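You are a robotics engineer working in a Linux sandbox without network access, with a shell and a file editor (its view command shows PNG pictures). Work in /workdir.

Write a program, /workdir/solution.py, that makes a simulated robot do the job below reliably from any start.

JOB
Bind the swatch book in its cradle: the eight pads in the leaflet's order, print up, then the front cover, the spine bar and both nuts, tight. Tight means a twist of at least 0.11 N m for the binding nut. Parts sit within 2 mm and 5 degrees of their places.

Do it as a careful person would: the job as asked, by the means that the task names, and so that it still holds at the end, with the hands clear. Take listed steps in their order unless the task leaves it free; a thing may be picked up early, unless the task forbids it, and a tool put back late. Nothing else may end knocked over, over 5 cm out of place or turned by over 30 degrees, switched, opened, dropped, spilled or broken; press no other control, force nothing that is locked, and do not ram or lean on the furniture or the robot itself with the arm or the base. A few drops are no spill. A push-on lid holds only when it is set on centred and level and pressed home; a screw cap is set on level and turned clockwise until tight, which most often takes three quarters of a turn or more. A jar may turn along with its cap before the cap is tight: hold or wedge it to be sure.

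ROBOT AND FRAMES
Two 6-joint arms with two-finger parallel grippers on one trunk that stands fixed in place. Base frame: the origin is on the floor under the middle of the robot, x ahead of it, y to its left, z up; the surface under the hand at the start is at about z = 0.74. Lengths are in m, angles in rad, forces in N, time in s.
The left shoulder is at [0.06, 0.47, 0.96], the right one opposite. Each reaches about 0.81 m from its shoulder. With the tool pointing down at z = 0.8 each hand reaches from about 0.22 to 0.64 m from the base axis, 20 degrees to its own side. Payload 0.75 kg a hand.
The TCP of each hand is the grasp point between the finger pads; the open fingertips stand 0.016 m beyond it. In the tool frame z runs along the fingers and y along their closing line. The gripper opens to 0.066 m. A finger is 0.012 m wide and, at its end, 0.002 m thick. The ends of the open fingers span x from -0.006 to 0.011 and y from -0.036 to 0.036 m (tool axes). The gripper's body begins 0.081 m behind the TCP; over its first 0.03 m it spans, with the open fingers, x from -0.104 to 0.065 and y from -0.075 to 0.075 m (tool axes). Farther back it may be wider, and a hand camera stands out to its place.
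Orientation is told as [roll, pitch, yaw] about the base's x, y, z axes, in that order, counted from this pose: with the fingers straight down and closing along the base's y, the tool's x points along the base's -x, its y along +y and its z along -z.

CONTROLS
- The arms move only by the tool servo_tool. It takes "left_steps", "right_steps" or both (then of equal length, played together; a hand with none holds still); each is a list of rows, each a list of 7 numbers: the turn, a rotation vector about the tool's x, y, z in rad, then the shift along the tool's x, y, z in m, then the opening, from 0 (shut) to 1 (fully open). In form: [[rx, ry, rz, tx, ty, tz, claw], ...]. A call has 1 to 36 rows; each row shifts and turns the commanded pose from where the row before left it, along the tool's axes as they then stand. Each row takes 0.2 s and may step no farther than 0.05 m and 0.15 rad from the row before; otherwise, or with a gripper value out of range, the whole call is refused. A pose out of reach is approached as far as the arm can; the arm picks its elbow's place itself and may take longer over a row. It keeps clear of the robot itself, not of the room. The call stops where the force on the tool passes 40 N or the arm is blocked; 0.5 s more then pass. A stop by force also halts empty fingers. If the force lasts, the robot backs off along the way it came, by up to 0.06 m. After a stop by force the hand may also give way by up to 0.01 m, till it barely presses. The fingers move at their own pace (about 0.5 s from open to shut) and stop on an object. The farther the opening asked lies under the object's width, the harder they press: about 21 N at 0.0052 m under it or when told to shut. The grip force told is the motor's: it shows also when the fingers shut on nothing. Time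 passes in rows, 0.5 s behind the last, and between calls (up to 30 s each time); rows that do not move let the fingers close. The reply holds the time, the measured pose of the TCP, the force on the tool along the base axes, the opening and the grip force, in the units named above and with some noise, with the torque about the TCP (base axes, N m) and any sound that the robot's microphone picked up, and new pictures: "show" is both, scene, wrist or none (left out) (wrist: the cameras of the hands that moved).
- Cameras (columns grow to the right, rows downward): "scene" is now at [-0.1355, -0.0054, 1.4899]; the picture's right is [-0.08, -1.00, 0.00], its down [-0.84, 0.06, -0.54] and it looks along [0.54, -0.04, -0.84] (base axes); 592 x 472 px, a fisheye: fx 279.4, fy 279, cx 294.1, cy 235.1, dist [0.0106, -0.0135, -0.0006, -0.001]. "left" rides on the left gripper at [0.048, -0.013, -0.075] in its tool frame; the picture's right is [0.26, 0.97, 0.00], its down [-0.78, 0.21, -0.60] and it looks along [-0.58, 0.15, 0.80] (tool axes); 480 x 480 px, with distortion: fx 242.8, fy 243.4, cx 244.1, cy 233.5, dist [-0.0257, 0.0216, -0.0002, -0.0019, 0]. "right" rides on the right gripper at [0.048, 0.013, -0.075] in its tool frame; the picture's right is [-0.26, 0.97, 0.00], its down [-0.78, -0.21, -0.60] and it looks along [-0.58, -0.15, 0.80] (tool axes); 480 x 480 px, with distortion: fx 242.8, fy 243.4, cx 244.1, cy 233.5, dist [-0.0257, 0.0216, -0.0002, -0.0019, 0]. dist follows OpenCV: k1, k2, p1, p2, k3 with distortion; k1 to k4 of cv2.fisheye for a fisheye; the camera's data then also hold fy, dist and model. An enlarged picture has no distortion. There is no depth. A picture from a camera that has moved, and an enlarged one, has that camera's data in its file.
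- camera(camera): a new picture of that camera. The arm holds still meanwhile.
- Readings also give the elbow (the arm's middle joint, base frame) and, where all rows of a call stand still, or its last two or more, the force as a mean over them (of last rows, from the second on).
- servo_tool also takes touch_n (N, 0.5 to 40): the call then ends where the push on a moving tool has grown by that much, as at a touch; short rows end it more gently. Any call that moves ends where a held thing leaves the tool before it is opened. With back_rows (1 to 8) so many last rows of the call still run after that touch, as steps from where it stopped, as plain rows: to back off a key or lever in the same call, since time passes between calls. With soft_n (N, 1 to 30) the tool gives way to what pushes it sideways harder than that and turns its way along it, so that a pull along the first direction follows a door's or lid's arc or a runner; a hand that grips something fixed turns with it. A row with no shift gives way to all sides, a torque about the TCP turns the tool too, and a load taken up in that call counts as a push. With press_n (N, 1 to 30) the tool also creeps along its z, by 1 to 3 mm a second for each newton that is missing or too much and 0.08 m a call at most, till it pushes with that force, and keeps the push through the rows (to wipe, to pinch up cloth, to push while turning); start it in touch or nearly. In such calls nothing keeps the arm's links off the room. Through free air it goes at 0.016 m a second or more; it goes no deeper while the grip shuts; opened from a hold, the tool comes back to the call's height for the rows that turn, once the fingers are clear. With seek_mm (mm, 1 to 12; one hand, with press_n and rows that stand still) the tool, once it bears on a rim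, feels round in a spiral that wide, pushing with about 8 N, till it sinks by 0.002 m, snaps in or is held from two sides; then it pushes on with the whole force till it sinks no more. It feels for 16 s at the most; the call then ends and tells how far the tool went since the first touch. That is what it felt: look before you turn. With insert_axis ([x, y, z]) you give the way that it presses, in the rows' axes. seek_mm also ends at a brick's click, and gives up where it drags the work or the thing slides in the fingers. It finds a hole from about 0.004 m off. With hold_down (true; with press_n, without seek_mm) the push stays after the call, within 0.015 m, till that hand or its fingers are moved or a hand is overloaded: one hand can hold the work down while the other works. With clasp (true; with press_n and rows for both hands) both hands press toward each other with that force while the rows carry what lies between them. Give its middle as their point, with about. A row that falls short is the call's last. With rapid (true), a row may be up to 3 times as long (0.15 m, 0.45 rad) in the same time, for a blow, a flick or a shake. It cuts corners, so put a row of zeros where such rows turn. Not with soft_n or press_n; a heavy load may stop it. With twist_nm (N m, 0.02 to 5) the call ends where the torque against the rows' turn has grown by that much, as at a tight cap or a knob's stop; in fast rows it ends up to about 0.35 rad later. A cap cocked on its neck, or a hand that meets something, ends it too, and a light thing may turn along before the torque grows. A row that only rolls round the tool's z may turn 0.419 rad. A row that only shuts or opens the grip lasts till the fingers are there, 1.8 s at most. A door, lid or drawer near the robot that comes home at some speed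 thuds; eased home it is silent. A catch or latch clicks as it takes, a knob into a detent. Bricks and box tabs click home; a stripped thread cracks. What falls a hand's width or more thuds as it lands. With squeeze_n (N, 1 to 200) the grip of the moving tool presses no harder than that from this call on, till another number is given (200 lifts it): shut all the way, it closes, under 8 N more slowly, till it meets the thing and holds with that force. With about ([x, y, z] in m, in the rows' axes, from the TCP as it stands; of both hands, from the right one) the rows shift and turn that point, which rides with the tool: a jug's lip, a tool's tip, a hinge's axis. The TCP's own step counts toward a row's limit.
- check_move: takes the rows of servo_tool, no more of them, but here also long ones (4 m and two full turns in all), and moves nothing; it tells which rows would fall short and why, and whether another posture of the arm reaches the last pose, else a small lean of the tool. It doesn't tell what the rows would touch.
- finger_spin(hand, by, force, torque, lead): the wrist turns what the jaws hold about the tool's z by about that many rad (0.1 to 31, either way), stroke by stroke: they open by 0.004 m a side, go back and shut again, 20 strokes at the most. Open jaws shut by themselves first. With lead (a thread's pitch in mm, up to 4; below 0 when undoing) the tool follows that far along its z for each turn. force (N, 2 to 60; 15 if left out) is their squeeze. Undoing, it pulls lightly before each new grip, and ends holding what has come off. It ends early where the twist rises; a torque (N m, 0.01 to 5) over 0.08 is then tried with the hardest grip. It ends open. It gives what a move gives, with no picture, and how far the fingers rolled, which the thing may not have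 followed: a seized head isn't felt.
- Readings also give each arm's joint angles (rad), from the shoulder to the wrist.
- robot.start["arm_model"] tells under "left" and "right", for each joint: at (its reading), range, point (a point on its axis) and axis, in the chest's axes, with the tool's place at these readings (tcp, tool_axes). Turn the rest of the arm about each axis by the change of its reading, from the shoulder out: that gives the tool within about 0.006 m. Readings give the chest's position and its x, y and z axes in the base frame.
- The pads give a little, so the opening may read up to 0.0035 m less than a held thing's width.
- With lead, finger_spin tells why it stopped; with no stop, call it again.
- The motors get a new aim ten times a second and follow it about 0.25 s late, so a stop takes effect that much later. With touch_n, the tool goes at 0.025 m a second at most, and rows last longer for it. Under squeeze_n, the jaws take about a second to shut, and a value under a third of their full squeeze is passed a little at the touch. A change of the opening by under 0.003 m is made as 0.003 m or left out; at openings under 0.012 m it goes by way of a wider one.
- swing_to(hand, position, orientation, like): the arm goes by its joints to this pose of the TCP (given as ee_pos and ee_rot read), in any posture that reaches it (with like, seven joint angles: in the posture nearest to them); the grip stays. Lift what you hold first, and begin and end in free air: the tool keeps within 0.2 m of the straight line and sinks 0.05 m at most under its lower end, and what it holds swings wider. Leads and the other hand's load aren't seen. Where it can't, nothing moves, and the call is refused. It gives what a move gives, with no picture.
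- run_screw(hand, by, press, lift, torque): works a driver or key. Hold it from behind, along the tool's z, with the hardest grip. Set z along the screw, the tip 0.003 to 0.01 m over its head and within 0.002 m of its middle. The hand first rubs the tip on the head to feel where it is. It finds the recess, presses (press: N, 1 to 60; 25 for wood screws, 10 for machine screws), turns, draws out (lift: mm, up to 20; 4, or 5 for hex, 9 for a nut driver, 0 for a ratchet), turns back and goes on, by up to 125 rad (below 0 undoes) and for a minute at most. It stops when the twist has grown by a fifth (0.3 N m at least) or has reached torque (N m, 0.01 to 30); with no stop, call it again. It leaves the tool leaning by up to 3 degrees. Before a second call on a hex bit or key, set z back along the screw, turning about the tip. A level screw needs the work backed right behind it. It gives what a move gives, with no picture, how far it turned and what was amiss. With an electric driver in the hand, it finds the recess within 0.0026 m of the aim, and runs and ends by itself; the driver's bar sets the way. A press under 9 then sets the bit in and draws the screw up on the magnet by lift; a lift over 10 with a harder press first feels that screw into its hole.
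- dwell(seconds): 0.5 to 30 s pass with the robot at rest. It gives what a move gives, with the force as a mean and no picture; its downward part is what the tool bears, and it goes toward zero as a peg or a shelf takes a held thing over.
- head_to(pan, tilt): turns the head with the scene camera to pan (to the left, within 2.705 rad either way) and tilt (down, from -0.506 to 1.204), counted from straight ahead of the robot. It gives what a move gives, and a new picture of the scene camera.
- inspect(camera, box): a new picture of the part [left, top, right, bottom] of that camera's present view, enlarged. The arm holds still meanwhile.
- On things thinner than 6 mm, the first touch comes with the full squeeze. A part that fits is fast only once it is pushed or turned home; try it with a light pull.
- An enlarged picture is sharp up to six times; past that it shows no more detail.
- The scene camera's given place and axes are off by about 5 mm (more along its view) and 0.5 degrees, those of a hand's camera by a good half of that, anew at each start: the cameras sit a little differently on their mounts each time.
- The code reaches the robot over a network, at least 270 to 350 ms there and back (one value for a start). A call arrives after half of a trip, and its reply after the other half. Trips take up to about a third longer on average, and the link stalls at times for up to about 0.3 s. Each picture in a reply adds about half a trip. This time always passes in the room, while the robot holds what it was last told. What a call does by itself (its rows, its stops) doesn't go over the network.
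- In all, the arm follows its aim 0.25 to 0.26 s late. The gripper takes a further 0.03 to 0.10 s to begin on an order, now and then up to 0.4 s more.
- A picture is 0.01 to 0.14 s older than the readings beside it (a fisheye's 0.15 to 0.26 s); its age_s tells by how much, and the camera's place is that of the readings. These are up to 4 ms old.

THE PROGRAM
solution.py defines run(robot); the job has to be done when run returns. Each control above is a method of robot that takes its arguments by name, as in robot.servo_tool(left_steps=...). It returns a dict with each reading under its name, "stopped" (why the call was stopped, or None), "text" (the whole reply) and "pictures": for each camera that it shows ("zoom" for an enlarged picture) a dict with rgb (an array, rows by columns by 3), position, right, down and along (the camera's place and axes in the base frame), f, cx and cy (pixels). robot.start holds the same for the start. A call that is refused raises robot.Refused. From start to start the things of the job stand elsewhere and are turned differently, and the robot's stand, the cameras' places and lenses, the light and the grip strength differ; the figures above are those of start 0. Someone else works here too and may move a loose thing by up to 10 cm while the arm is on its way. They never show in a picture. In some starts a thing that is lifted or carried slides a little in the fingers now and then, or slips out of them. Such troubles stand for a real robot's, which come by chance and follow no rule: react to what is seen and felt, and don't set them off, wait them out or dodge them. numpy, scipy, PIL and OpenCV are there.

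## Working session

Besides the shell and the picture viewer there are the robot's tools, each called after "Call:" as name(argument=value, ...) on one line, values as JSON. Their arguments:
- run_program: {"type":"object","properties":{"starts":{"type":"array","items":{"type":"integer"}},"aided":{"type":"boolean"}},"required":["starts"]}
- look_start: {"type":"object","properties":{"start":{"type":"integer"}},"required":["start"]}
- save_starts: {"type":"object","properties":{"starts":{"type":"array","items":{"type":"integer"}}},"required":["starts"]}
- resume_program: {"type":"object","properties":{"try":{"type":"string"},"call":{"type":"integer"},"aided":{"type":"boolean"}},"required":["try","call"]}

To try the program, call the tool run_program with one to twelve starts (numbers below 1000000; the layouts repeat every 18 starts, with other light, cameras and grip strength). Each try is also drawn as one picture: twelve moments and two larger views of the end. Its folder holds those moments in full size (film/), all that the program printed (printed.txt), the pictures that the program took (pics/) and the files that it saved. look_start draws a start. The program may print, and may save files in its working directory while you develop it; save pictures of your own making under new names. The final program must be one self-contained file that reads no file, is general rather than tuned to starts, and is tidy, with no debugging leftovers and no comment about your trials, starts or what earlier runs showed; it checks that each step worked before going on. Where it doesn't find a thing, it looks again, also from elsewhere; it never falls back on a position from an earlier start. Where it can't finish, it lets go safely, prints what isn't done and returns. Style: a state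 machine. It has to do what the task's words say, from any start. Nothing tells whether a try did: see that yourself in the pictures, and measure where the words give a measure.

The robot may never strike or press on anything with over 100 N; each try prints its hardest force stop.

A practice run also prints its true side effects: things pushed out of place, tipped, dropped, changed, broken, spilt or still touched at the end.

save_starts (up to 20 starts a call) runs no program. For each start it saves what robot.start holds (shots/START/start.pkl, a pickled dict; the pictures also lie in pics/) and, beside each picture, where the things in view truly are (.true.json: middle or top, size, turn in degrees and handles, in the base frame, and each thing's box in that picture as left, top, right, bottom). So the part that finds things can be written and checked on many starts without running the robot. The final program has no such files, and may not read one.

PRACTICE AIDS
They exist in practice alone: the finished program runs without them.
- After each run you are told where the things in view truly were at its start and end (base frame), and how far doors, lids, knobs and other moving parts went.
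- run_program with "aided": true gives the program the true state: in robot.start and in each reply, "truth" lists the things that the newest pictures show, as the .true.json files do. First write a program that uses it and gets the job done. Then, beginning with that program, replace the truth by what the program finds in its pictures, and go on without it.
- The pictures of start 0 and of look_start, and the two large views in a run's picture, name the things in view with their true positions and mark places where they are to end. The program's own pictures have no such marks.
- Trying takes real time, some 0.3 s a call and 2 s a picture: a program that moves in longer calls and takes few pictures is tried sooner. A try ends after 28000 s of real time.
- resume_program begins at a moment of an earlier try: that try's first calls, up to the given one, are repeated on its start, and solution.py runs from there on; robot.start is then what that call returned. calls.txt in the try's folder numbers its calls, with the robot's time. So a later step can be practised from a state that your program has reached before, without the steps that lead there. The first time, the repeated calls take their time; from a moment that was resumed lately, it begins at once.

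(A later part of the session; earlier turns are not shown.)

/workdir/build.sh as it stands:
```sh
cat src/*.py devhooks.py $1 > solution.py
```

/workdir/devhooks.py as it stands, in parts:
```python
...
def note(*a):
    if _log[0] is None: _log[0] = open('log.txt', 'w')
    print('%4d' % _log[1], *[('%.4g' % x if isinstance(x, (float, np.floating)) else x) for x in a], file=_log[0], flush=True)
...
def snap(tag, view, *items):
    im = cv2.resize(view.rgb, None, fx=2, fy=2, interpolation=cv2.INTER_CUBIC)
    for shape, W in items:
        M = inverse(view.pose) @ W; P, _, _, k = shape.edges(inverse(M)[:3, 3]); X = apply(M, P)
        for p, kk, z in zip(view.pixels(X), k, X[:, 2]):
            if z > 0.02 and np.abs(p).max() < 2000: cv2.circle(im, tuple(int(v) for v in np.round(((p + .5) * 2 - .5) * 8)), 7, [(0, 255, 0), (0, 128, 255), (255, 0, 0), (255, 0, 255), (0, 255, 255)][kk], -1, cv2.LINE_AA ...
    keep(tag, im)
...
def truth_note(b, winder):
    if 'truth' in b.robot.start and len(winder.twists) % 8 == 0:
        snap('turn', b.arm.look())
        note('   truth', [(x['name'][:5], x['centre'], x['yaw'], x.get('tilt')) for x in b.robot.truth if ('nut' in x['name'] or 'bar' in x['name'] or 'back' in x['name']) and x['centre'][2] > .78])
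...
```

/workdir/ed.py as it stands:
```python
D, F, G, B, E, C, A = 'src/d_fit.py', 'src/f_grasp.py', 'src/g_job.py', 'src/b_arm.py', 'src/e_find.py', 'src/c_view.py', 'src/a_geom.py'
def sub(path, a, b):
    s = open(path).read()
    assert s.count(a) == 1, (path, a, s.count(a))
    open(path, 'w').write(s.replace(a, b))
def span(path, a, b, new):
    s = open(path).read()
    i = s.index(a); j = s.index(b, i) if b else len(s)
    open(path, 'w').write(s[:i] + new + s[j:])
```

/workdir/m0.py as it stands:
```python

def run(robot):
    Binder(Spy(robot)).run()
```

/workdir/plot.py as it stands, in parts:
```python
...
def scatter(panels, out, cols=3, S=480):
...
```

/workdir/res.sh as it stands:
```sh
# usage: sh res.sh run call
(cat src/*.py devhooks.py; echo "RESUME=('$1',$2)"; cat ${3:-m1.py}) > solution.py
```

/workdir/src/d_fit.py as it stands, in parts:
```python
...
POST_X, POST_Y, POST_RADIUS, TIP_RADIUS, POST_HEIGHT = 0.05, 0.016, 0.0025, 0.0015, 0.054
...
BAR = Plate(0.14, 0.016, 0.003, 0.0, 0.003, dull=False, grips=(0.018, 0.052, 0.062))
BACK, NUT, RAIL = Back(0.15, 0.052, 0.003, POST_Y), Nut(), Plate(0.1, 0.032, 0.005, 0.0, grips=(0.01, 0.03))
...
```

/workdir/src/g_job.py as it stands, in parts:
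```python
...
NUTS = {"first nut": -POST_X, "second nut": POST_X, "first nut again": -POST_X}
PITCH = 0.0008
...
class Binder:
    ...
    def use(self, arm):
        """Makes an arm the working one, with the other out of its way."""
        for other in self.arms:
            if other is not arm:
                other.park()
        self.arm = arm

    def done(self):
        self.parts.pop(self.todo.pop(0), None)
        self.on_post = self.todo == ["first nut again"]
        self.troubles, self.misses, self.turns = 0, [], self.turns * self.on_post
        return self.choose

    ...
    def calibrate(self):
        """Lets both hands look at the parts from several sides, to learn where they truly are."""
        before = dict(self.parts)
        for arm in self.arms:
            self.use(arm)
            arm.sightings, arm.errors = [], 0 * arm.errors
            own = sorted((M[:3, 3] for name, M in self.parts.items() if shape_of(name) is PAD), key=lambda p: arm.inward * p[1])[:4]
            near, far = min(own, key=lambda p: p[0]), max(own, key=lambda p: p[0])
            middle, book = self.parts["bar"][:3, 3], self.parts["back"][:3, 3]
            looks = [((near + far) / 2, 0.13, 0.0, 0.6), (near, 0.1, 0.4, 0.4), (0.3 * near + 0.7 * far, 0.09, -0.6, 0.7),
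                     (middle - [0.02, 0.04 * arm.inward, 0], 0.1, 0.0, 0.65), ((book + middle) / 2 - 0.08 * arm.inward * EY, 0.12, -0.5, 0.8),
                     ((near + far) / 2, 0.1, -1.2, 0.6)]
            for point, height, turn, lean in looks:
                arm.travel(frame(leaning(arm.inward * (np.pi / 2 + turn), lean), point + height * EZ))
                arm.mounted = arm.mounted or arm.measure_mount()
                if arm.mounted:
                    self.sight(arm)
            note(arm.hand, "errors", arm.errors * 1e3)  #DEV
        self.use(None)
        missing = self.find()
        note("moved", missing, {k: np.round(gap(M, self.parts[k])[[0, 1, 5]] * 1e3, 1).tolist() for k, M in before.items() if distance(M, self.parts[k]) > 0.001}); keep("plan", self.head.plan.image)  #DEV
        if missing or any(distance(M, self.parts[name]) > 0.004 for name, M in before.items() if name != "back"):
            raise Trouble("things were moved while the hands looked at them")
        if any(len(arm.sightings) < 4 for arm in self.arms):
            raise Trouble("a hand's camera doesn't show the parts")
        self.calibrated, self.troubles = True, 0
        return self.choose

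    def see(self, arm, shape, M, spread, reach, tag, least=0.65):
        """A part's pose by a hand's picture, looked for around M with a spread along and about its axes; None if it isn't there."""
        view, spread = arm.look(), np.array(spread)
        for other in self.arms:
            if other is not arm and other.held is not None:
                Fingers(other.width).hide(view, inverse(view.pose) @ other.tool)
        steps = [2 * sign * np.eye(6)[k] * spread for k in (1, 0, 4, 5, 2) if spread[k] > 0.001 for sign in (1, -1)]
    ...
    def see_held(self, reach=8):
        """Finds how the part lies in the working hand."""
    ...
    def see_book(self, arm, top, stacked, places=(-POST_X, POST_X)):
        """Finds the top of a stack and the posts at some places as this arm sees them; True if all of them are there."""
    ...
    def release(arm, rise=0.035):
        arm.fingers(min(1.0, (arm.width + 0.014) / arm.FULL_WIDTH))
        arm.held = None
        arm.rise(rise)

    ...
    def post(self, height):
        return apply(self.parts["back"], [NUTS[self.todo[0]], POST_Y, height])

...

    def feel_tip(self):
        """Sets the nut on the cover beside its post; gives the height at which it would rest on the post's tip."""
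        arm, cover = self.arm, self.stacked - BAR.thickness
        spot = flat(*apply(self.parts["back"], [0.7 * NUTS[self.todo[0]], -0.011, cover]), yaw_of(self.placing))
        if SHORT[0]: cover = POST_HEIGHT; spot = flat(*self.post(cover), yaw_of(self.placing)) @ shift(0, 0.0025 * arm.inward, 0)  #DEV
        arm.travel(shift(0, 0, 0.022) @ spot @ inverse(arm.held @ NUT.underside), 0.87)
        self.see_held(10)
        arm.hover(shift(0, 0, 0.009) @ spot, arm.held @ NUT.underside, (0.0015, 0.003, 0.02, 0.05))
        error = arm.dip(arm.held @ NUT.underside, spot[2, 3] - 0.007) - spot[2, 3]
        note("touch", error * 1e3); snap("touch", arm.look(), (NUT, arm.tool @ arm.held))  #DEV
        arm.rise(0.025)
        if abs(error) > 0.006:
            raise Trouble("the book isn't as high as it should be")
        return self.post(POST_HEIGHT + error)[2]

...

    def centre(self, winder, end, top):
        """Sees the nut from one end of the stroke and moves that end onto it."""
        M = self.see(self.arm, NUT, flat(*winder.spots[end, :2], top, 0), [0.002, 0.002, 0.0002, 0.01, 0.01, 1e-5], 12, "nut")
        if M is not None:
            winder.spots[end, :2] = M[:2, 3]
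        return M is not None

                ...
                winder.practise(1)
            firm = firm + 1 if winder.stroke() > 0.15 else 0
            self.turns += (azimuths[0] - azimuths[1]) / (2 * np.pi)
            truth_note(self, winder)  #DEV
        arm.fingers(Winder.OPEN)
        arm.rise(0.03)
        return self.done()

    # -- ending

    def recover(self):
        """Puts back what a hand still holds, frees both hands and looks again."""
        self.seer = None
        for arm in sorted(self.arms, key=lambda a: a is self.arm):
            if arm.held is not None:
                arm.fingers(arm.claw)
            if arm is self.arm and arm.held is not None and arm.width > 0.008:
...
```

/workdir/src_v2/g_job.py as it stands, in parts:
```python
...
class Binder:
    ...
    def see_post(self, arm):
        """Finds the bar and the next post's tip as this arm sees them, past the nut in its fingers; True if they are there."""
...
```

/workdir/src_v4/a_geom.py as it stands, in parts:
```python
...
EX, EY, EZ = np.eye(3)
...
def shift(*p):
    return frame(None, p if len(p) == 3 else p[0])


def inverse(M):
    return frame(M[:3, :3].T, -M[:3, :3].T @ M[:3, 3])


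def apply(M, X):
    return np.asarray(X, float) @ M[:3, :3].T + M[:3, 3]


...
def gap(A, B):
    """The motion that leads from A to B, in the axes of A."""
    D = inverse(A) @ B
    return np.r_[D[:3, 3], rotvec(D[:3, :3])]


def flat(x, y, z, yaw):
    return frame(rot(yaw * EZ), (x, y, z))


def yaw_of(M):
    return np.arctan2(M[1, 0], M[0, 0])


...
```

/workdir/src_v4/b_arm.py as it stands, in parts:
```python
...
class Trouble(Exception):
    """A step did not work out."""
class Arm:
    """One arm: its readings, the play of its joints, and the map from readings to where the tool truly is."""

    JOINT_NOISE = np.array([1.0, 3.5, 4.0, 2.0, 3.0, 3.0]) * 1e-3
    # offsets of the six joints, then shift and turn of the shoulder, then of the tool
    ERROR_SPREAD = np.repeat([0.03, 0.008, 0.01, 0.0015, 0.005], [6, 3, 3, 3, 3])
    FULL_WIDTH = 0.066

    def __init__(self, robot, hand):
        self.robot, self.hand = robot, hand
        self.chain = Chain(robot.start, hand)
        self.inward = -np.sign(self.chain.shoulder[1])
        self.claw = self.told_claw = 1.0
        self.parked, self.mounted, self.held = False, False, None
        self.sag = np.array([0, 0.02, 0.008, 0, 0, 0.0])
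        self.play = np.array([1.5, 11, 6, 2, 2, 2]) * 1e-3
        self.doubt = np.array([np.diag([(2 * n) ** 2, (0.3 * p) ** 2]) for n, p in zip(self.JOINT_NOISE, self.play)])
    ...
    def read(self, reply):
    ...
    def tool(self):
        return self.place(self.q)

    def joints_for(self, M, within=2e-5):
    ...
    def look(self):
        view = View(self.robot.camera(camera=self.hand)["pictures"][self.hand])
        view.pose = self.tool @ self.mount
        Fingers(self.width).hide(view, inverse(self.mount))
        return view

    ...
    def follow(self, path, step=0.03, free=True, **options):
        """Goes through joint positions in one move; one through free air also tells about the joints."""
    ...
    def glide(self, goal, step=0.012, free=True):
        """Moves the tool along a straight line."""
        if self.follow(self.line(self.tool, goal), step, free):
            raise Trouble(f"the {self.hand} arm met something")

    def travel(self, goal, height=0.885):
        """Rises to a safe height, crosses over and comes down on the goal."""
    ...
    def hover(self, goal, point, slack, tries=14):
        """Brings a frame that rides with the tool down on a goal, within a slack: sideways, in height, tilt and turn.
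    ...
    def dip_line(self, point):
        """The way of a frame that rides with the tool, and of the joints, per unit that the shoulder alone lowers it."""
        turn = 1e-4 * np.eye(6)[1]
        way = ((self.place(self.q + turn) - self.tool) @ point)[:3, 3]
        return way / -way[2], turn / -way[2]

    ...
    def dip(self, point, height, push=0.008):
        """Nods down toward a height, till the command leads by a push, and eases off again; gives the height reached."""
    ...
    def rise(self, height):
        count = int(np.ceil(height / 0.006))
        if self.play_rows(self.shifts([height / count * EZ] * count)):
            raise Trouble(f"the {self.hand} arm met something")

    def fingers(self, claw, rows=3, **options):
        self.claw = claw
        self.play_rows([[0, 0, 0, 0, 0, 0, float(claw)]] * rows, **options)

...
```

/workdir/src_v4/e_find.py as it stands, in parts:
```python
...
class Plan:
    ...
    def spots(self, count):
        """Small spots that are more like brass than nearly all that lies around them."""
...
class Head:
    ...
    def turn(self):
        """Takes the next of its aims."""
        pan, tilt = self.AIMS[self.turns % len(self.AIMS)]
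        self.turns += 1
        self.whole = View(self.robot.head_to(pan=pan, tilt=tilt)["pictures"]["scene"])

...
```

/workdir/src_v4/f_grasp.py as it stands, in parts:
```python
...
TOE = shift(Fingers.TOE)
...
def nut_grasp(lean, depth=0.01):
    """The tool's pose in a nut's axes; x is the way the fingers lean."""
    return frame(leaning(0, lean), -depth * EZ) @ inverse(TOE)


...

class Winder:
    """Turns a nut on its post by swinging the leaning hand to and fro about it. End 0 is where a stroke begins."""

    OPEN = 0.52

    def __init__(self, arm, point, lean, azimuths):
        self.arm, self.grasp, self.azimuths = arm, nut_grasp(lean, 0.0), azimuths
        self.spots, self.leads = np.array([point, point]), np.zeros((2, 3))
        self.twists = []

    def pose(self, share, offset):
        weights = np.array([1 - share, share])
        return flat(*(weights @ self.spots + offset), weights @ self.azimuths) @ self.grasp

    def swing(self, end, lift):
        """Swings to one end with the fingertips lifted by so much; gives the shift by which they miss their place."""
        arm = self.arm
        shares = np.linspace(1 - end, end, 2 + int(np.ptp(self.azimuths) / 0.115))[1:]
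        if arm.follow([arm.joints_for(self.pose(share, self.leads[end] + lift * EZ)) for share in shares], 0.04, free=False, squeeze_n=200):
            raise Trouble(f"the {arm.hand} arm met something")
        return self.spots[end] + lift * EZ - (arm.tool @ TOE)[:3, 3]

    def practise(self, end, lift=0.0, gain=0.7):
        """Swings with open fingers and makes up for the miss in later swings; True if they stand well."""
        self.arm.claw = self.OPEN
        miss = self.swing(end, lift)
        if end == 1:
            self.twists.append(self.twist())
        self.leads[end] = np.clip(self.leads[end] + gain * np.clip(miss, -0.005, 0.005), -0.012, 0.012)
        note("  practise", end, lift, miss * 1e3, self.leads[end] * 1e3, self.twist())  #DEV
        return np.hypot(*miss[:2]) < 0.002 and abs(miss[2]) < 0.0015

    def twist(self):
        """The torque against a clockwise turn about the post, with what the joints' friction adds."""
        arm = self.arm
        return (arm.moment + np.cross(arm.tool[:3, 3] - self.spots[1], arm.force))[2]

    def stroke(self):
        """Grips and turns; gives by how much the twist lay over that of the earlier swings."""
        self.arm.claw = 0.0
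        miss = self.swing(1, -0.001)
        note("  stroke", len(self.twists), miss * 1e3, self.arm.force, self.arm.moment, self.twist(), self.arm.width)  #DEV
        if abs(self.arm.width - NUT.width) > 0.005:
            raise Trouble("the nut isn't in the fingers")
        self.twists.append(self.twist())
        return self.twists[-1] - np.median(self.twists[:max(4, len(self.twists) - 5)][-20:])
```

```bash
cd /workdir; cat > tmp/p3.py <<'E'
from ed import *
span(G,'    def feel_tip(self):','    def centre(self','''    def see_post(self):
        return self.see_book(self.arm, self.top, self.stacked, [NUTS[self.todo[0]]])

    def feel_tip(self):
        """Sets the nut on the cover beside its post; gives the height at which it would rest on the post's tip."""
        arm = self.arm

        def over_cover(height):
            spot = [0.7 * NUTS[self.todo[0]], -0.011, self.stacked - BAR.thickness + height]
            return flat(*apply(self.parts["back"], spot), yaw_of(self.placing))

        arm.travel(over_cover(0.025) @ inverse(arm.held @ NUT.underside), 0.87)
        self.see_held(10)
        self.see_post()
        arm.hover(over_cover(0.01), arm.held @ NUT.underside, (0.002, 0.003, 0.02, 0.05))
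        error = arm.dip(arm.held @ NUT.underside, over_cover(-0.009)[2, 3]) - over_cover(0.0)[2, 3]
        note("touch", error * 1e3); snap("touch", arm.look(), (NUT, arm.tool @ arm.held))  #DEV
        arm.rise(0.025)
        if abs(error) > 0.0075:
            raise Trouble("the book isn't as high as it should be")
        return self.post(POST_HEIGHT + error)[2]

    def set_nut(self):
        """Presses the nut over the post's tip, down to the thread, and lets go.

        A picture tells the way to the tip better than its distance, so the tip is taken where that way meets the felt height."""
        arm, tip = self.arm, self.feel_tip()
        for back, along, aside in ((0.03, 0, 0), (0.034, 0, 0), (0.026, 1, 0), (0.03, -1, 0), (0.034, 0, 1), (0.03, 0, -1)):
            goal = flat(*self.post(0.0)[:2], tip, yaw_of(self.placing))
            arm.travel(goal @ shift(-back, 0, 0.014) @ inverse(arm.held @ NUT.underside), 0.85)
            self.see_held(10)
            if not self.see_post():
                continue
            point, eye = arm.held @ NUT.underside, (arm.tool @ arm.mount)[:3, 3]
            way = self.post(POST_HEIGHT) - eye
            goal[:2, 3] = (eye + way * (tip + arm.GIVE - eye[2]) / way[2])[:2]
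            arm.glide(goal @ shift(0, 0, 0.014) @ inverse(point))
            arm.hover(shift(-0.008 * arm.dip_line(point)[0]) @ goal @ shift(0.0012 * along, 0.0012 * aside, 0.001), point, (0.0005, 0.0015, 0.02, 0.05))
            depth = tip - arm.dip(point, tip - 0.007)
            if depth < -0.0015 or 0.001 < depth < 0.0025:
                note("TRIAL at first", depth * 1e3)  #DEV
                depth = tip - arm.dip(point, tip - 0.007, 0.012)
            note("TRIAL", arm.hand, depth * 1e3, gap(goal, arm.tool @ point)[:3] * 1e3, (self.post(POST_HEIGHT)[2] - tip) * 1e3); snap("sunk", arm.look(), (NUT, arm.tool @ arm.held))  #DEV
            if depth > 0.0018:
                self.release(arm, 0.03)
                self.on_post = True
                return self.screw
            arm.lift(point, tip + 0.012)
        raise Trouble("the nut doesn't go on the post")

''')
sub(B,'''    FULL_WIDTH = 0.066
''','''    FULL_WIDTH = 0.066
    GIVE = 0.0013  # how much lower the tool reads than it is while it bears on something
''')
span(G,'        self.use(arm)\n        winder = Winder','    # -- ending','''        self.use(arm)
        arm.claw = Winder.OPEN
        arm.travel(Winder(arm, point, lean, azimuths).pose(0, 0.025 * EZ), 0.87)
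        self.see_book(arm, self.top, self.stacked, [])
        winder = Winder(arm, self.post(self.stacked + 0.0025), lean, azimuths)
        top, seen = self.post(self.stacked + NUT.thickness + max(0.0, 0.0047 - PITCH * self.turns))[2], []
        for lift in (0.018, 0.009, 0.004, 0.001, 0.0, 0.0, 0.0):
            for end in (1, 0):
                winder.practise(end, lift)
                if lift > 0.005:
                    seen.append(self.centre(winder, end, top))
            if lift > 0.005 and not any(seen):
                self.on_post = False
                raise Trouble("the nut isn't on its post")
        limit = self.turns + 10
        while not winder.tight:
            if self.turns > limit:
                raise Trouble("the nut doesn't get tight")
            for _ in range(4):
                if winder.practise(0, gain=0.4):
                    break
                winder.practise(1)
            winder.stroke(loose=self.turns < 3)
            self.turns += np.ptp(azimuths) / (2 * np.pi)
            truth_note(self, winder)  #DEV
        arm.fingers(Winder.OPEN)
        arm.rise(0.03)
        return self.done()

''')
span(F,'class Winder:',None,'''class Winder:
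    """Turns a nut on its post by swinging the leaning hand to and fro about it. End 0 is where a stroke begins.

    The fingers slip over a tight nut with a twist that rises and falls, so the twist is read thrice on the way."""

    OPEN = 0.52

    def __init__(self, arm, point, lean, azimuths):
        self.arm, self.grasp, self.azimuths = arm, nut_grasp(lean, 0.0), azimuths
        self.spots, self.leads = np.array([point, point]), np.zeros((2, 3))
        self.free_twists, self.resistance = [], 0.0

    @property
    def tight(self):
        return self.resistance > 0.25

    def pose(self, share, offset):
        weights = np.array([1 - share, share])
        return flat(*(weights @ self.spots + offset), weights @ self.azimuths) @ self.grasp

    def swing(self, end, lift):
        """Swings to one end with the fingertips lifted by so much; gives the twists on the way, about the post and against a clockwise turn."""
        arm, twists = self.arm, []
        shares = np.linspace(1 - end, end, 2 + int(np.ptp(self.azimuths) / 0.115))[1:]
        for part in np.array_split(shares, 3 if end == 1 and lift <= 0 else 1):
            if arm.follow([arm.joints_for(self.pose(share, self.leads[end] + lift * EZ)) for share in part], 0.04, free=False, squeeze_n=200):
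                raise Trouble(f"the {arm.hand} arm met something")
            twists.append((arm.moment + np.cross(arm.tool[:3, 3] - self.spots[1], arm.force))[2])
        return np.array(twists)

    def practise(self, end, lift=0.0, gain=0.7):
        """Swings with open fingers and makes up for the miss in later swings; True if they stand well."""
        self.arm.claw = self.OPEN
        twists = self.swing(end, lift)
        self.free_twists += [twists] * (len(twists) == 3)
        miss = self.spots[end] + lift * EZ - (self.arm.tool @ TOE)[:3, 3]
        self.leads[end] = np.clip(self.leads[end] + gain * np.clip(miss, -0.005, 0.005), -0.012, 0.012)
        note("  practise", end, lift, miss * 1e3, self.leads[end] * 1e3, twists)  #DEV
        return np.hypot(*miss[:2]) < 0.002 and abs(miss[2]) < 0.0015

    def stroke(self, loose):
        """Grips and turns. Unless the nut is known to be loose, sums up what the twist has beyond that of free swings and their scatter."""
        self.arm.claw = 0.0
        twists = self.swing(1, -0.001)
        if abs(self.arm.width - NUT.width) > 0.005:
            raise Trouble("the nut isn't in the fingers")
        excess = (twists - np.median(self.free_twists, axis=0)).max()
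        self.resistance = 0.0 if loose else max(0.0, self.resistance + min(excess - 0.1, 0.15))
        self.free_twists += [twists] * int(self.resistance == 0)
        note("  stroke", (self.spots[1] - (self.arm.tool @ TOE)[:3, 3]) * 1e3, twists, self.arm.width, "excess", excess, self.resistance)  #DEV
''')
s=open('devhooks.py').read().replace("len(winder.twists) % 8 == 0","len(winder.free_twists) % 8 == 0"); open('devhooks.py','w').write(s)
E
PYTHONPATH=. python3 tmp/p3.py; sh build.sh m0.py; python3 -c "import solution"; cat res.sh; grep -n "== set_nut\|== screw" runs/043_start7[01]/log.txt | head -5
```

```text
# usage: sh res.sh run call
(cat src/*.py devhooks.py; echo "RESUME=('$1',$2)"; cat ${3:-m1.py}) > solution.py
runs/043_start70/log.txt:416: 435 == set_nut ['first nut'] t=914 real=892
runs/043_start70/log.txt:438: 465 == screw ['first nut'] t=968 real=1030
runs/043_start70/log.txt:563: 590 == set_nut ['second nut'] t=1392 real=2043
runs/043_start70/log.txt:663: 777 == set_nut ['second nut'] t=1725 real=2491
runs/043_start70/log.txt:759: 963 == set_nut ['second nut'] t=2047 real=2928
```

Call:
run_program(starts=[73,76,77,79,80,81,82,83,85,86,88,89])

```text
start 73: the program ran to its end; ended at 2154 s after 950 calls; force stops 0; side effects: none; picture: runs/044_start73/film.png
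truly, at the start (base frame, m): purple swatch pad middle [0.478, -0.189, 0.76], turned -93.0 degrees; blue swatch pad middle [0.421, 0.241, 0.76], turned -83.0 degrees; green swatch pad middle [0.587, 0.262, 0.76], turned -83.0 degrees; yellow swatch pad middle [0.31, -0.179, 0.76], turned -93.0 degrees; orange swatch pad middle [0.337, 0.23, 0.76], turned -83.0 degrees; red swatch pad middle [0.562, -0.193, 0.76], turned -93.0 degrees; pink swatch pad middle [0.504, 0.251, 0.76], turned -83.0 degrees; white swatch pad middle [0.394, -0.184, 0.76], turned -93.0 degrees; front cover middle [0.293, -0.008, 0.759], turned -90.0 degrees; spine bar middle [0.378, -0.008, 0.759], turned -90.0 degrees; binding nut middle [0.58, -0.341, 0.746], turned 101.0 degrees; cover rest middle [0.333, -0.008, 0.749], turned -90.0 degrees; pad rest middle [0.436, -0.186, 0.749], turned -93.0 degrees; back cover middle [0.518, 0.04, 0.791], turned -90.0 degrees; pad rest middle [0.462, 0.246, 0.749], turned -83.0 degrees; leaflet middle [0.741, 0.06, 0.873], turned -90.0 degrees
truly, at the end (base frame, m): white swatch pad middle [0.518, 0.039, 0.802], turned -90.0 degrees; front cover middle [0.517, 0.04, 0.806], turned -90.0 degrees; spine bar middle [0.533, 0.039, 0.809], turned -90.0 degrees; binding nut middle [0.534, -0.01, 0.817], turned 40.0 degrees; binding nut middle [0.534, 0.09, 0.817], turned 51.0 degrees; pad rest middle [0.462, 0.246, 0.749], turned -83.0 degrees; pad rest middle [0.436, -0.186, 0.749], turned -93.0 degrees; yellow t-shirt middle [0.508, 0.708, 0.753], its own corners (two of the hem, then the upper outer ends) [[0.302, 0.842, 0.742], [0.441, 0.543, 0.744], [0.535, 0.583, 0.741], [0.646, 0.928, 0.742]], the middle of its top edge [0.636, 0.637, 0.742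], 58% lying open
The book is bound.

start 76: the program ran to its end; ended at 774 s after 359 calls; force stops 0; side effects: none; picture: runs/044_start76/film.png
truly, at the start (base frame, m): purple swatch pad middle [0.547, -0.301, 0.76], turned -90.0 degrees; blue swatch pad middle [0.48, 0.133, 0.76], turned -93.0 degrees; green swatch pad middle [0.648, 0.125, 0.76], turned -93.0 degrees; yellow swatch pad middle [0.379, -0.302, 0.76], turned -90.0 degrees; orange swatch pad middle [0.397, 0.137, 0.76], turned -93.0 degrees; red swatch pad middle [0.631, -0.3, 0.76], turned -90.0 degrees; pink swatch pad middle [0.564, 0.129, 0.76], turned -93.0 degrees; white swatch pad middle [0.463, -0.301, 0.76], turned -90.0 degrees; front cover middle [0.362, -0.114, 0.759], turned -80.0 degrees; spine bar middle [0.446, -0.099, 0.759], turned -80.0 degrees; binding nut middle [0.405, -0.411, 0.746], turned 97.0 degrees; binding nut middle [0.548, -0.411, 0.746], turned 74.0 degrees; cover rest middle [0.401, -0.107, 0.749], turned -80.0 degrees; pad rest middle [0.522, 0.131, 0.749], turned -93.0 degrees; back cover middle [0.568, -0.06, 0.791], turned -90.0 degrees; pad rest middle [0.505, -0.301, 0.749], turned -90.0 degrees
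truly, at the end (base frame, m): purple swatch pad middle [0.568, -0.06, 0.767], turned -90.0 degrees; blue swatch pad middle [0.567, -0.061, 0.772], turned -90.0 degrees; green swatch pad middle [0.567, -0.061, 0.777], turned -90.0 degrees; yellow swatch pad middle [0.381, -0.296, 0.76], turned -90.0 degrees; orange swatch pad middle [0.397, 0.137, 0.76], turned -93.0 degrees; red swatch pad middle [0.633, -0.299, 0.76], turned -90.0 degrees; pink swatch pad middle [0.564, 0.129, 0.76], turned -93.0 degrees; white swatch pad middle [0.465, -0.3, 0.76], turned -90.0 degrees; front cover middle [0.362, -0.114, 0.759], turned -80.0 degrees; spine bar middle [0.446, -0.099, 0.759], turned -80.0 degrees; binding nut middle [0.405, -0.411, 0.746], turned 97.0 degrees; binding nut middle [0.548, -0.411, 0.746], turned 74.0 degrees; pad rest middle [0.507, -0.3, 0.749], turned -90.0 degrees; yellow t-shirt middle [0.558, 0.608, 0.753], its own corners (two of the hem, then the upper outer ends) [[0.351, 0.742, 0.742], [0.491, 0.443, 0.744], [0.585, 0.483, 0.741], [0.696, 0.828, 0.742]], the middle of its top edge [0.686, 0.537, 0.742], 58% lying open; cover rest middle [0.401, -0.107, 0.749], turned -80.0 degrees; pad rest middle [0.522, 0.131, 0.749], turned -93.0 degrees
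In thread: the yellow has left its place in the fingers
In thread: the yellow has left its place in the fingers
In thread: the yellow has left its place in the fingers
In thread: the yellow has left its place in the fingers
In thread: the yellow has left its place in the fingers
In thread: the yellow has left its place in the fingers
Not done: yellow, orange, red, pink, white, cover, bar, first nut, second nut, first nut again

start 77: the program ran to its end; ended at 2408 s after 1048 calls; force stops 0; side effects: none; picture: runs/044_start77/film.png
truly, at the start (base frame, m): purple swatch pad middle [0.54, -0.221, 0.76], turned -82.0 degrees; blue swatch pad middle [0.455, 0.221, 0.76], turned -94.0 degrees; green swatch pad middle [0.622, 0.209, 0.76], turned -94.0 degrees; yellow swatch pad middle [0.374, -0.245, 0.76], turned -82.0 degrees; orange swatch pad middle [0.371, 0.226, 0.76], turned -94.0 degrees; red swatch pad middle [0.623, -0.209, 0.76], turned -82.0 degrees; pink swatch pad middle [0.538, 0.215, 0.76], turned -94.0 degrees; white swatch pad middle [0.457, -0.233, 0.76], turned -82.0 degrees; front cover middle [0.409, -0.029, 0.759], turned -97.0 degrees; spine bar middle [0.493, -0.039, 0.759], turned -97.0 degrees; binding nut middle [0.411, -0.376, 0.746], turned 95.0 degrees; binding nut middle [0.474, -0.351, 0.746], turned 112.0 degrees; pad rest middle [0.496, 0.218, 0.749], turned -94.0 degrees; cover rest middle [0.449, -0.034, 0.749], turned -97.0 degrees; back cover middle [0.568, -0.01, 0.791], turned -90.0 degrees; pad rest middle [0.498, -0.227, 0.749], turned -82.0 degrees
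truly, at the end (base frame, m): blue swatch pad middle [0.568, -0.01, 0.772], turned -90.0 degrees; green swatch pad middle [0.568, -0.01, 0.777], turned -91.0 degrees; pink swatch pad middle [0.567, -0.01, 0.797], turned -90.0 degrees; white swatch pad middle [0.568, -0.011, 0.802], turned -90.0 degrees; front cover middle [0.568, -0.011, 0.806], turned -90.0 degrees; spine bar middle [0.584, -0.01, 0.809], turned -90.0 degrees; binding nut middle [0.584, 0.04, 0.817], turned 10.0 degrees; binding nut middle [0.584, -0.06, 0.817], turned 64.0 degrees; pad rest middle [0.496, 0.218, 0.749], turned -94.0 degrees; pad rest middle [0.498, -0.227, 0.749], turned -82.0 degrees; yellow t-shirt middle [0.558, 0.658, 0.753], its own corners (two of the hem, then the upper outer ends) [[0.352, 0.792, 0.742], [0.491, 0.493, 0.744], [0.585, 0.533, 0.741], [0.696, 0.878, 0.742]], the middle of its top edge [0.686, 0.587, 0.742], 58% lying open
The book is bound.

start 79: the program ran to its end; ended at 1421 s after 679 calls; force stops 1, the hardest at 40 N; side effects: swatch back tipped; picture: runs/044_start79/film.png
truly, at the start (base frame, m): purple swatch pad middle [0.511, -0.249, 0.76], turned -88.0 degrees; blue swatch pad middle [0.458, 0.165, 0.76], turned -98.0 degrees; green swatch pad middle [0.624, 0.141, 0.76], turned -98.0 degrees; yellow swatch pad middle [0.343, -0.256, 0.76], turned -88.0 degrees; orange swatch pad middle [0.375, 0.178, 0.76], turned -98.0 degrees; red swatch pad middle [0.595, -0.246, 0.76], turned -88.0 degrees; pink swatch pad middle [0.541, 0.153, 0.76], turned -98.0 degrees; white swatch pad middle [0.427, -0.252, 0.76], turned -88.0 degrees; front cover middle [0.37, -0.03, 0.759], turned -97.0 degrees; spine bar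 middle [0.454, -0.041, 0.759], turned -97.0 degrees; binding nut middle [0.371, -0.366, 0.746], turned 69.0 degrees; binding nut middle [0.61, -0.436, 0.746], turned 108.0 degrees; pad rest middle [0.469, -0.251, 0.749], turned -88.0 degrees; cover rest middle [0.409, -0.035, 0.749], turned -97.0 degrees; back cover middle [0.568, -0.06, 0.791], turned -90.0 degrees; pad rest middle [0.499, 0.159, 0.749], turned -98.0 degrees
truly, at the end (base frame, m): purple swatch pad middle [0.357, -0.143, 0.781], turned 13.0 degrees; blue swatch pad middle [0.358, -0.144, 0.776], turned 13.0 degrees; green swatch pad middle [0.358, -0.146, 0.771], turned 13.0 degrees; yellow swatch pad middle [0.358, -0.147, 0.766], turned 13.0 degrees; orange swatch pad middle [0.358, -0.148, 0.762], turned 13.0 degrees; red swatch pad middle [0.358, -0.15, 0.757], turned 13.0 degrees; pink swatch pad middle [0.359, -0.151, 0.752], turned 13.0 degrees; white swatch pad middle [0.359, -0.153, 0.747], turned 13.0 degrees; front cover middle [0.361, -0.154, 0.743], turned 13.0 degrees; spine bar middle [0.361, -0.183, 0.741], turned 6.0 degrees; binding nut middle [0.375, -0.362, 0.749], turned -18.0 degrees; binding nut middle [0.616, -0.44, 0.746], turned 93.0 degrees; pad rest middle [0.469, -0.251, 0.749], turned -88.0 degrees; yellow t-shirt middle [0.558, 0.608, 0.753], its own corners (two of the hem, then the upper outer ends) [[0.352, 0.742, 0.742], [0.491, 0.443, 0.744], [0.585, 0.483, 0.741], [0.696, 0.828, 0.742]], the middle of its top edge [0.686, 0.537, 0.742], 58% lying open; back cover middle [0.359, -0.147, 0.765], turned 13.0 degrees; pad rest middle [0.501, 0.15, 0.749], turned -103.0 degrees
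In thread: the left arm met something
In pick: the right arm met something
In set_nut: the right arm met something
In recover: the right arm met something
In set_nut: the book isn't as high as it should be
In set_nut: the book isn't as high as it should be
In set_nut: the book isn't as high as it should be
In set_nut: the book isn't as high as it should be
Not done: first nut, second nut, first nut again

start 80: the program ran to its end; ended at 2051 s after 934 calls; force stops 0; side effects: none; picture: runs/044_start80/film.png
truly, at the start (base frame, m): purple swatch pad middle [0.509, -0.257, 0.76], turned -99.0 degrees; blue swatch pad middle [0.398, 0.227, 0.76], turned -113.0 degrees; green swatch pad middle [0.552, 0.161, 0.76], turned -113.0 degrees; yellow swatch pad middle [0.343, -0.231, 0.76], turned -99.0 degrees; orange swatch pad middle [0.32, 0.26, 0.76], turned -113.0 degrees; red swatch pad middle [0.592, -0.269, 0.76], turned -99.0 degrees; pink swatch pad middle [0.475, 0.194, 0.76], turned -113.0 degrees; white swatch pad middle [0.426, -0.244, 0.76], turned -99.0 degrees; front cover middle [0.321, -0.045, 0.759], turned -92.0 degrees; spine bar middle [0.406, -0.048, 0.759], turned -92.0 degrees; binding nut middle [0.431, -0.389, 0.746], turned -83.0 degrees; binding nut middle [0.51, -0.371, 0.746], turned 97.0 degrees; pad rest middle [0.467, -0.25, 0.749], turned -99.0 degrees; cover rest middle [0.361, -0.046, 0.749], turned -92.0 degrees; pad rest middle [0.436, 0.211, 0.749], turned -113.0 degrees; back cover middle [0.518, -0.01, 0.791], turned -90.0 degrees
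truly, at the end (base frame, m): front cover middle [0.517, -0.01, 0.806], turned -90.0 degrees; spine bar middle [0.533, -0.01, 0.809], turned -90.0 degrees; binding nut middle [0.533, -0.06, 0.817], turned -139.0 degrees; binding nut middle [0.534, 0.04, 0.817], turned 19.0 degrees; pad rest middle [0.467, -0.25, 0.749], turned -99.0 degrees; yellow t-shirt middle [0.508, 0.658, 0.753], its own corners (two of the hem, then the upper outer ends) [[0.301, 0.792, 0.742], [0.441, 0.493, 0.744], [0.535, 0.533, 0.741], [0.646, 0.878, 0.742]], the middle of its top edge [0.636, 0.587, 0.742], 58% lying open; pad rest middle [0.436, 0.211, 0.749], turned -113.0 degrees
The book is bound.

start 81: the program ran to its end; ended at 580 s after 256 calls; force stops 0; side effects: none; picture: runs/044_start81/film.png
truly, at the start (base frame, m): purple swatch pad middle [0.49, -0.215, 0.76], turned -98.0 degrees; blue swatch pad middle [0.416, 0.187, 0.76], turned -89.0 degrees; green swatch pad middle [0.584, 0.191, 0.76], turned -89.0 degrees; yellow swatch pad middle [0.324, -0.19, 0.76], turned -98.0 degrees; orange swatch pad middle [0.332, 0.185, 0.76], turned -89.0 degrees; red swatch pad middle [0.573, -0.227, 0.76], turned -98.0 degrees; pink swatch pad middle [0.5, 0.189, 0.76], turned -89.0 degrees; white swatch pad middle [0.407, -0.203, 0.76], turned -98.0 degrees; front cover middle [0.314, 0.007, 0.759], turned -105.0 degrees; spine bar middle [0.397, -0.015, 0.759], turned -105.0 degrees; binding nut middle [0.387, -0.334, 0.746], turned 117.0 degrees; pad rest middle [0.458, 0.188, 0.749], turned -89.0 degrees; cover rest middle [0.353, -0.003, 0.749], turned -105.0 degrees; back cover middle [0.518, -0.01, 0.791], turned -90.0 degrees; pad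 rest middle [0.449, -0.209, 0.749], turned -98.0 degrees; leaflet middle [0.747, 0.016, 0.873], turned -90.0 degrees
truly, at the end (base frame, m): purple swatch pad middle [0.518, -0.01, 0.767], turned -90.0 degrees; blue swatch pad middle [0.517, -0.01, 0.772], turned -90.0 degrees; green swatch pad middle [0.517, -0.009, 0.777], turned -90.0 degrees; yellow swatch pad middle [0.517, -0.011, 0.782], turned -90.0 degrees; orange swatch pad middle [0.353, 0.176, 0.759], turned -89.0 degrees; red swatch pad middle [0.573, -0.227, 0.76], turned -98.0 degrees; pink swatch pad middle [0.5, 0.189, 0.76], turned -89.0 degrees; white swatch pad middle [0.407, -0.202, 0.76], turned -98.0 degrees; front cover middle [0.314, 0.007, 0.759], turned -105.0 degrees; spine bar middle [0.397, -0.015, 0.759], turned -105.0 degrees; binding nut middle [0.387, -0.334, 0.746], turned 117.0 degrees; binding nut middle [0.503, -0.373, 0.746], turned 95.0 degrees; yellow t-shirt middle [0.508, 0.658, 0.753], its own corners (two of the hem, then the upper outer ends) [[0.302, 0.792, 0.742], [0.441, 0.493, 0.744], [0.535, 0.533, 0.741], [0.646, 0.878, 0.742]], the middle of its top edge [0.636, 0.587, 0.742], 58% lying open; pad rest middle [0.449, -0.208, 0.749], turned -98.0 degrees; pad rest middle [0.458, 0.188, 0.749], turned -89.0 degrees
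In thread: the left arm met something
In survey: not found: orange
In survey: not found: orange
In survey: not found: orange
In survey: not found: orange
In survey: not found: orange
Not done: orange, red, pink, white, cover, bar, first nut, second nut, first nut again

start 82: the program ran to its end; ended at 2294 s after 1073 calls; force stops 0; side effects: none; picture: runs/044_start82/film.png
truly, at the start (base frame, m): purple swatch pad middle [0.51, -0.185, 0.76], turned -90.0 degrees; blue swatch pad middle [0.385, 0.282, 0.76], turned -87.0 degrees; green swatch pad middle [0.553, 0.291, 0.76], turned -87.0 degrees; yellow swatch pad middle [0.342, -0.186, 0.76], turned -90.0 degrees; orange swatch pad middle [0.301, 0.278, 0.76], turned -87.0 degrees; red swatch pad middle [0.594, -0.185, 0.76], turned -90.0 degrees; pink swatch pad middle [0.469, 0.286, 0.76], turned -87.0 degrees; white swatch pad middle [0.426, -0.185, 0.76], turned -90.0 degrees; front cover middle [0.348, 0.077, 0.759], turned -76.0 degrees; spine bar middle [0.43, 0.098, 0.759], turned -76.0 degrees; cover rest middle [0.387, 0.087, 0.749], turned -76.0 degrees; pad rest middle [0.427, 0.284, 0.749], turned -87.0 degrees; back cover middle [0.518, 0.04, 0.791], turned -90.0 degrees; pad rest middle [0.468, -0.185, 0.749], turned -90.0 degrees
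truly, at the end (base frame, m): front cover middle [0.518, 0.039, 0.806], turned -90.0 degrees; spine bar middle [0.534, 0.039, 0.809], turned -90.0 degrees; binding nut middle [0.535, 0.089, 0.817], turned 3.0 degrees; binding nut middle [0.534, -0.011, 0.817], turned -167.0 degrees; pad rest middle [0.427, 0.284, 0.749], turned -87.0 degrees; yellow t-shirt middle [0.508, 0.708, 0.753], its own corners (two of the hem, then the upper outer ends) [[0.302, 0.842, 0.742], [0.441, 0.543, 0.744], [0.535, 0.583, 0.741], [0.646, 0.928, 0.742]], the middle of its top edge [0.636, 0.637, 0.742], 58% lying open; pad rest middle [0.468, -0.185, 0.749], turned -90.0 degrees; cover rest middle [0.387, 0.087, 0.749], turned -76.0 degrees
The book is bound.

start 83: the program ran to its end; ended at 2805 s after 1292 calls; force stops 0; side effects: none; picture: runs/044_start83/film.png
truly, at the start (base frame, m): purple swatch pad middle [0.594, -0.266, 0.76], turned -82.0 degrees; blue swatch pad middle [0.492, 0.187, 0.76], turned -114.0 degrees; green swatch pad middle [0.645, 0.118, 0.76], turned -114.0 degrees; yellow swatch pad middle [0.427, -0.288, 0.76], turned -82.0 degrees; orange swatch pad middle [0.415, 0.221, 0.76], turned -114.0 degrees; red swatch pad middle [0.677, -0.255, 0.76], turned -82.0 degrees; pink swatch pad middle [0.569, 0.153, 0.76], turned -114.0 degrees; white swatch pad middle [0.51, -0.277, 0.76], turned -82.0 degrees; front cover middle [0.437, -0.061, 0.759], turned -111.0 degrees; spine bar middle [0.517, -0.091, 0.759], turned -111.0 degrees; binding nut middle [0.565, -0.443, 0.746], turned 104.0 degrees; binding nut middle [0.673, -0.383, 0.746], turned -9.0 degrees; cover rest middle [0.475, -0.075, 0.749], turned -111.0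 degrees; pad rest middle [0.53, 0.17, 0.749], turned -114.0 degrees; back cover middle [0.618, -0.06, 0.791], turned -90.0 degrees; pad rest middle [0.552, -0.272, 0.749], turned -82.0 degrees
truly, at the end (base frame, m): pink swatch pad middle [0.617, -0.059, 0.797], turned -91.0 degrees; front cover middle [0.617, -0.06, 0.806], turned -90.0 degrees; spine bar middle [0.633, -0.06, 0.809], turned -90.0 degrees; binding nut middle [0.634, -0.01, 0.817], turned 23.0 degrees; binding nut middle [0.634, -0.11, 0.817], turned -67.0 degrees; pad rest middle [0.553, -0.27, 0.749], turned -82.0 degrees; yellow t-shirt middle [0.608, 0.608, 0.753], its own corners (two of the hem, then the upper outer ends) [[0.402, 0.742, 0.742], [0.541, 0.443, 0.744], [0.635, 0.483, 0.741], [0.746, 0.828, 0.742]], the middle of its top edge [0.736, 0.537, 0.742], 58% lying open; pad rest middle [0.527, 0.163, 0.749], turned -115.0 degrees
The book is bound.

start 85: the program ran to its end; ended at 905 s after 409 calls; force stops 0; side effects: none; picture: runs/044_start85/film.png
truly, at the start (base frame, m): purple swatch pad middle [0.474, -0.238, 0.76], turned -79.0 degrees; blue swatch pad middle [0.409, 0.245, 0.76], turned -86.0 degrees; green swatch pad middle [0.577, 0.256, 0.76], turned -86.0 degrees; yellow swatch pad middle [0.309, -0.271, 0.76], turned -79.0 degrees; orange swatch pad middle [0.325, 0.24, 0.76], turned -86.0 degrees; red swatch pad middle [0.556, -0.222, 0.76], turned -79.0 degrees; pink swatch pad middle [0.493, 0.251, 0.76], turned -86.0 degrees; white swatch pad middle [0.392, -0.254, 0.76], turned -79.0 degrees; front cover middle [0.324, -0.002, 0.759], turned -107.0 degrees; spine bar middle [0.406, -0.026, 0.759], turned -107.0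 degrees; binding nut middle [0.359, -0.393, 0.746], turned 82.0 degrees; binding nut middle [0.57, -0.382, 0.746], turned -2.0 degrees; cover rest middle [0.362, -0.013, 0.749], turned -107.0 degrees; pad rest middle [0.451, 0.248, 0.749], turned -86.0 degrees; back cover middle [0.518, -0.01, 0.791], turned -90.0 degrees; pad rest middle [0.433, -0.246, 0.749], turned -79.0 degrees
truly, at the end (base frame, m): purple swatch pad middle [0.518, -0.009, 0.767], turned -90.0 degrees; blue swatch pad middle [0.518, -0.009, 0.772], turned -90.0 degrees; green swatch pad middle [0.518, -0.01, 0.777], turned -89.0 degrees; yellow swatch pad middle [0.518, -0.01, 0.782], turned -90.0 degrees; orange swatch pad middle [0.517, -0.01, 0.787], turned -90.0 degrees; red swatch pad middle [0.518, -0.01, 0.792], turned -90.0 degrees; pink swatch pad middle [0.517, -0.01, 0.797], turned -90.0 degrees; white swatch pad middle [0.517, -0.011, 0.813], turned -90.0 degrees; front cover middle [0.324, -0.002, 0.759], turned -107.0 degrees; spine bar middle [0.406, -0.026, 0.759], turned -107.0 degrees; binding nut middle [0.359, -0.393, 0.746], turned 82.0 degrees; binding nut middle [0.57, -0.382, 0.746], turned -2.0 degrees; pad rest middle [0.451, 0.248, 0.749], turned -86.0 degrees; pad rest middle [0.433, -0.246, 0.749], turned -79.0 degrees; yellow t-shirt middle [0.508, 0.658, 0.753], its own corners (two of the hem, then the upper outer ends) [[0.301, 0.792, 0.742], [0.441, 0.493, 0.744], [0.535, 0.533, 0.741], [0.646, 0.878, 0.742]], the middle of its top edge [0.636, 0.587, 0.742], 58% lying open
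In check_plate: the white doesn't lie on the book
In survey: not found: white
In survey: not found: white
In survey: not found: white
In survey: not found: white
In survey: not found: white
Not done: white, cover, bar, first nut, second nut, first nut again

start 86: the program ran to its end; ended at 2160 s after 967 calls; force stops 0; side effects: none; picture: runs/044_start86/film.png
truly, at the start (base frame, m): purple swatch pad middle [0.502, -0.206, 0.76], turned -94.0 degrees; blue swatch pad middle [0.396, 0.21, 0.76], turned -105.0 degrees; green swatch pad middle [0.558, 0.167, 0.76], turned -105.0 degrees; yellow swatch pad middle [0.334, -0.193, 0.76], turned -94.0 degrees; orange swatch pad middle [0.314, 0.232, 0.76], turned -105.0 degrees; red swatch pad middle [0.585, -0.212, 0.76], turned -94.0 degrees; pink swatch pad middle [0.477, 0.189, 0.76], turned -105.0 degrees; white swatch pad middle [0.418, -0.199, 0.76], turned -94.0 degrees; front cover middle [0.325, -0.004, 0.759], turned -88.0 degrees; spine bar middle [0.41, -0.001, 0.759], turned -88.0 degrees; binding nut middle [0.394, -0.309, 0.746], turned -145.0 degrees; binding nut middle [0.494, -0.373, 0.746], turned 105.0 degrees; cover rest middle [0.365, -0.003, 0.749], turned -88.0 degrees; pad rest middle [0.436, 0.2, 0.749], turned -105.0 degrees; back cover middle [0.518, -0.01, 0.791], turned -90.0 degrees; pad rest middle [0.46, -0.203, 0.749], turned -94.0 degrees
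truly, at the end (base frame, m): red swatch pad middle [0.517, -0.011, 0.792], turned -91.0 degrees; pink swatch pad middle [0.518, -0.01, 0.797], turned -90.0 degrees; front cover middle [0.518, -0.011, 0.806], turned -90.0 degrees; spine bar middle [0.533, -0.011, 0.809], turned -91.0 degrees; binding nut middle [0.534, 0.039, 0.817], turned 172.0 degrees; binding nut middle [0.534, -0.061, 0.817], turned 64.0 degrees; yellow t-shirt middle [0.508, 0.658, 0.753], its own corners (two of the hem, then the upper outer ends) [[0.302, 0.792, 0.742], [0.441, 0.493, 0.744], [0.535, 0.533, 0.741], [0.646, 0.878, 0.742]], the middle of its top edge [0.636, 0.587, 0.742], 58% lying open; pad rest middle [0.46, -0.202, 0.749], turned -94.0 degrees; pad rest middle [0.436, 0.2, 0.749], turned -105.0 degrees
In thread: the yellow has left its place in the fingers
The book is bound.

start 88: the program ran to its end; ended at 527 s after 247 calls; force stops 0; side effects: none; picture: runs/044_start88/film.png
truly, at the start (base frame, m): purple swatch pad middle [0.553, -0.133, 0.76], turned -93.0 degrees; blue swatch pad middle [0.448, 0.33, 0.76], turned -85.0 degrees; green swatch pad middle [0.616, 0.345, 0.76], turned -85.0 degrees; yellow swatch pad middle [0.386, -0.125, 0.76], turned -93.0 degrees; orange swatch pad middle [0.364, 0.322, 0.76], turned -85.0 degrees; red swatch pad middle [0.637, -0.137, 0.76], turned -93.0 degrees; pink swatch pad middle [0.532, 0.337, 0.76], turned -85.0 degrees; white swatch pad middle [0.47, -0.129, 0.76], turned -93.0 degrees; front cover middle [0.397, 0.055, 0.759], turned -57.0 degrees; spine bar middle [0.468, 0.101, 0.759], turned -57.0 degrees; binding nut middle [0.446, -0.282, 0.746], turned -138.0 degrees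; binding nut middle [0.644, -0.261, 0.746], turned 53.0 degrees; pad rest middle [0.512, -0.131, 0.749], turned -93.0 degrees; cover rest middle [0.43, 0.077, 0.749], turned -57.0 degrees; back cover middle [0.568, 0.09, 0.791], turned -90.0 degrees; pad rest middle [0.49, 0.334, 0.749], turned -85.0 degrees
truly, at the end (base frame, m): purple swatch pad middle [0.567, 0.09, 0.767], turned -90.0 degrees; blue swatch pad middle [0.567, 0.09, 0.772], turned -89.0 degrees; green swatch pad middle [0.567, 0.09, 0.777], turned -90.0 degrees; yellow swatch pad middle [0.349, -0.092, 0.752], turned -93.0 degrees; orange swatch pad middle [0.364, 0.322, 0.76], turned -85.0 degrees; red swatch pad middle [0.637, -0.137, 0.76], turned -93.0 degrees; pink swatch pad middle [0.532, 0.337, 0.76], turned -85.0 degrees; white swatch pad middle [0.47, -0.129, 0.76], turned -93.0 degrees; front cover middle [0.397, 0.055, 0.759], turned -57.0 degrees; spine bar middle [0.468, 0.101, 0.759], turned -57.0 degrees; binding nut middle [0.446, -0.282, 0.746], turned -138.0 degrees; binding nut middle [0.644, -0.261, 0.746], turned 53.0 degrees; pad rest middle [0.49, 0.334, 0.749], turned -85.0 degrees; pad rest middle [0.512, -0.131, 0.749], turned -93.0 degrees; yellow t-shirt middle [0.558, 0.758, 0.753], its own corners (two of the hem, then the upper outer ends) [[0.352, 0.892, 0.742], [0.491, 0.593, 0.744], [0.585, 0.633, 0.741], [0.696, 0.978, 0.742]], the middle of its top edge [0.686, 0.687, 0.742], 58% lying open; cover rest middle [0.43, 0.077, 0.749], turned -57.0 degrees
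In thread: the left arm met something
In survey: not found: yellow
In survey: not found: yellow
In survey: not found: yellow
In survey: not found: yellow
In survey: not found: yellow
Not done: yellow, orange, red, pink, white, cover, bar, first nut, second nut, first nut again

start 89: the program ran to its end; ended at 2241 s after 982 calls; force stops 0; side effects: none; picture: runs/044_start89/film.png
truly, at the start (base frame, m): purple swatch pad middle [0.467, -0.232, 0.76], turned -84.0 degrees; blue swatch pad middle [0.408, 0.186, 0.76], turned -82.0 degrees; green swatch pad middle [0.575, 0.21, 0.76], turned -82.0 degrees; yellow swatch pad middle [0.3, -0.249, 0.76], turned -84.0 degrees; orange swatch pad middle [0.325, 0.174, 0.76], turned -82.0 degrees; red swatch pad middle [0.551, -0.224, 0.76], turned -84.0 degrees; pink swatch pad middle [0.492, 0.198, 0.76], turned -82.0 degrees; white swatch pad middle [0.383, -0.24, 0.76], turned -84.0 degrees; front cover middle [0.347, -0.037, 0.759], turned -75.0 degrees; spine bar middle [0.429, -0.015, 0.759], turned -75.0 degrees; binding nut middle [0.442, -0.365, 0.746], turned 67.0 degrees; binding nut middle [0.51, -0.39, 0.746], turned 92.0 degrees; cover rest middle [0.385, -0.027, 0.749], turned -75.0 degrees; pad rest middle [0.45, 0.192, 0.749], turned -82.0 degrees; pad rest middle [0.425, -0.236, 0.749], turned -84.0 degrees; back cover middle [0.518, -0.01, 0.791], turned -90.0 degrees
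truly, at the end (base frame, m): white swatch pad middle [0.517, -0.01, 0.802], turned -90.0 degrees; front cover middle [0.518, -0.01, 0.806], turned -90.0 degrees; spine bar middle [0.534, -0.011, 0.809], turned -89.0 degrees; binding nut middle [0.534, -0.061, 0.817], turned 28.0 degrees; binding nut middle [0.534, 0.039, 0.817], turned 35.0 degrees; pad rest middle [0.425, -0.236, 0.749], turned -84.0 degrees; yellow t-shirt middle [0.508, 0.658, 0.753], its own corners (two of the hem, then the upper outer ends) [[0.302, 0.792, 0.742], [0.441, 0.493, 0.744], [0.535, 0.533, 0.741], [0.646, 0.878, 0.742]], the middle of its top edge [0.636, 0.587, 0.742], 58% lying open; pad rest middle [0.45, 0.192, 0.749], turned -82.0 degrees
The book is bound.
```

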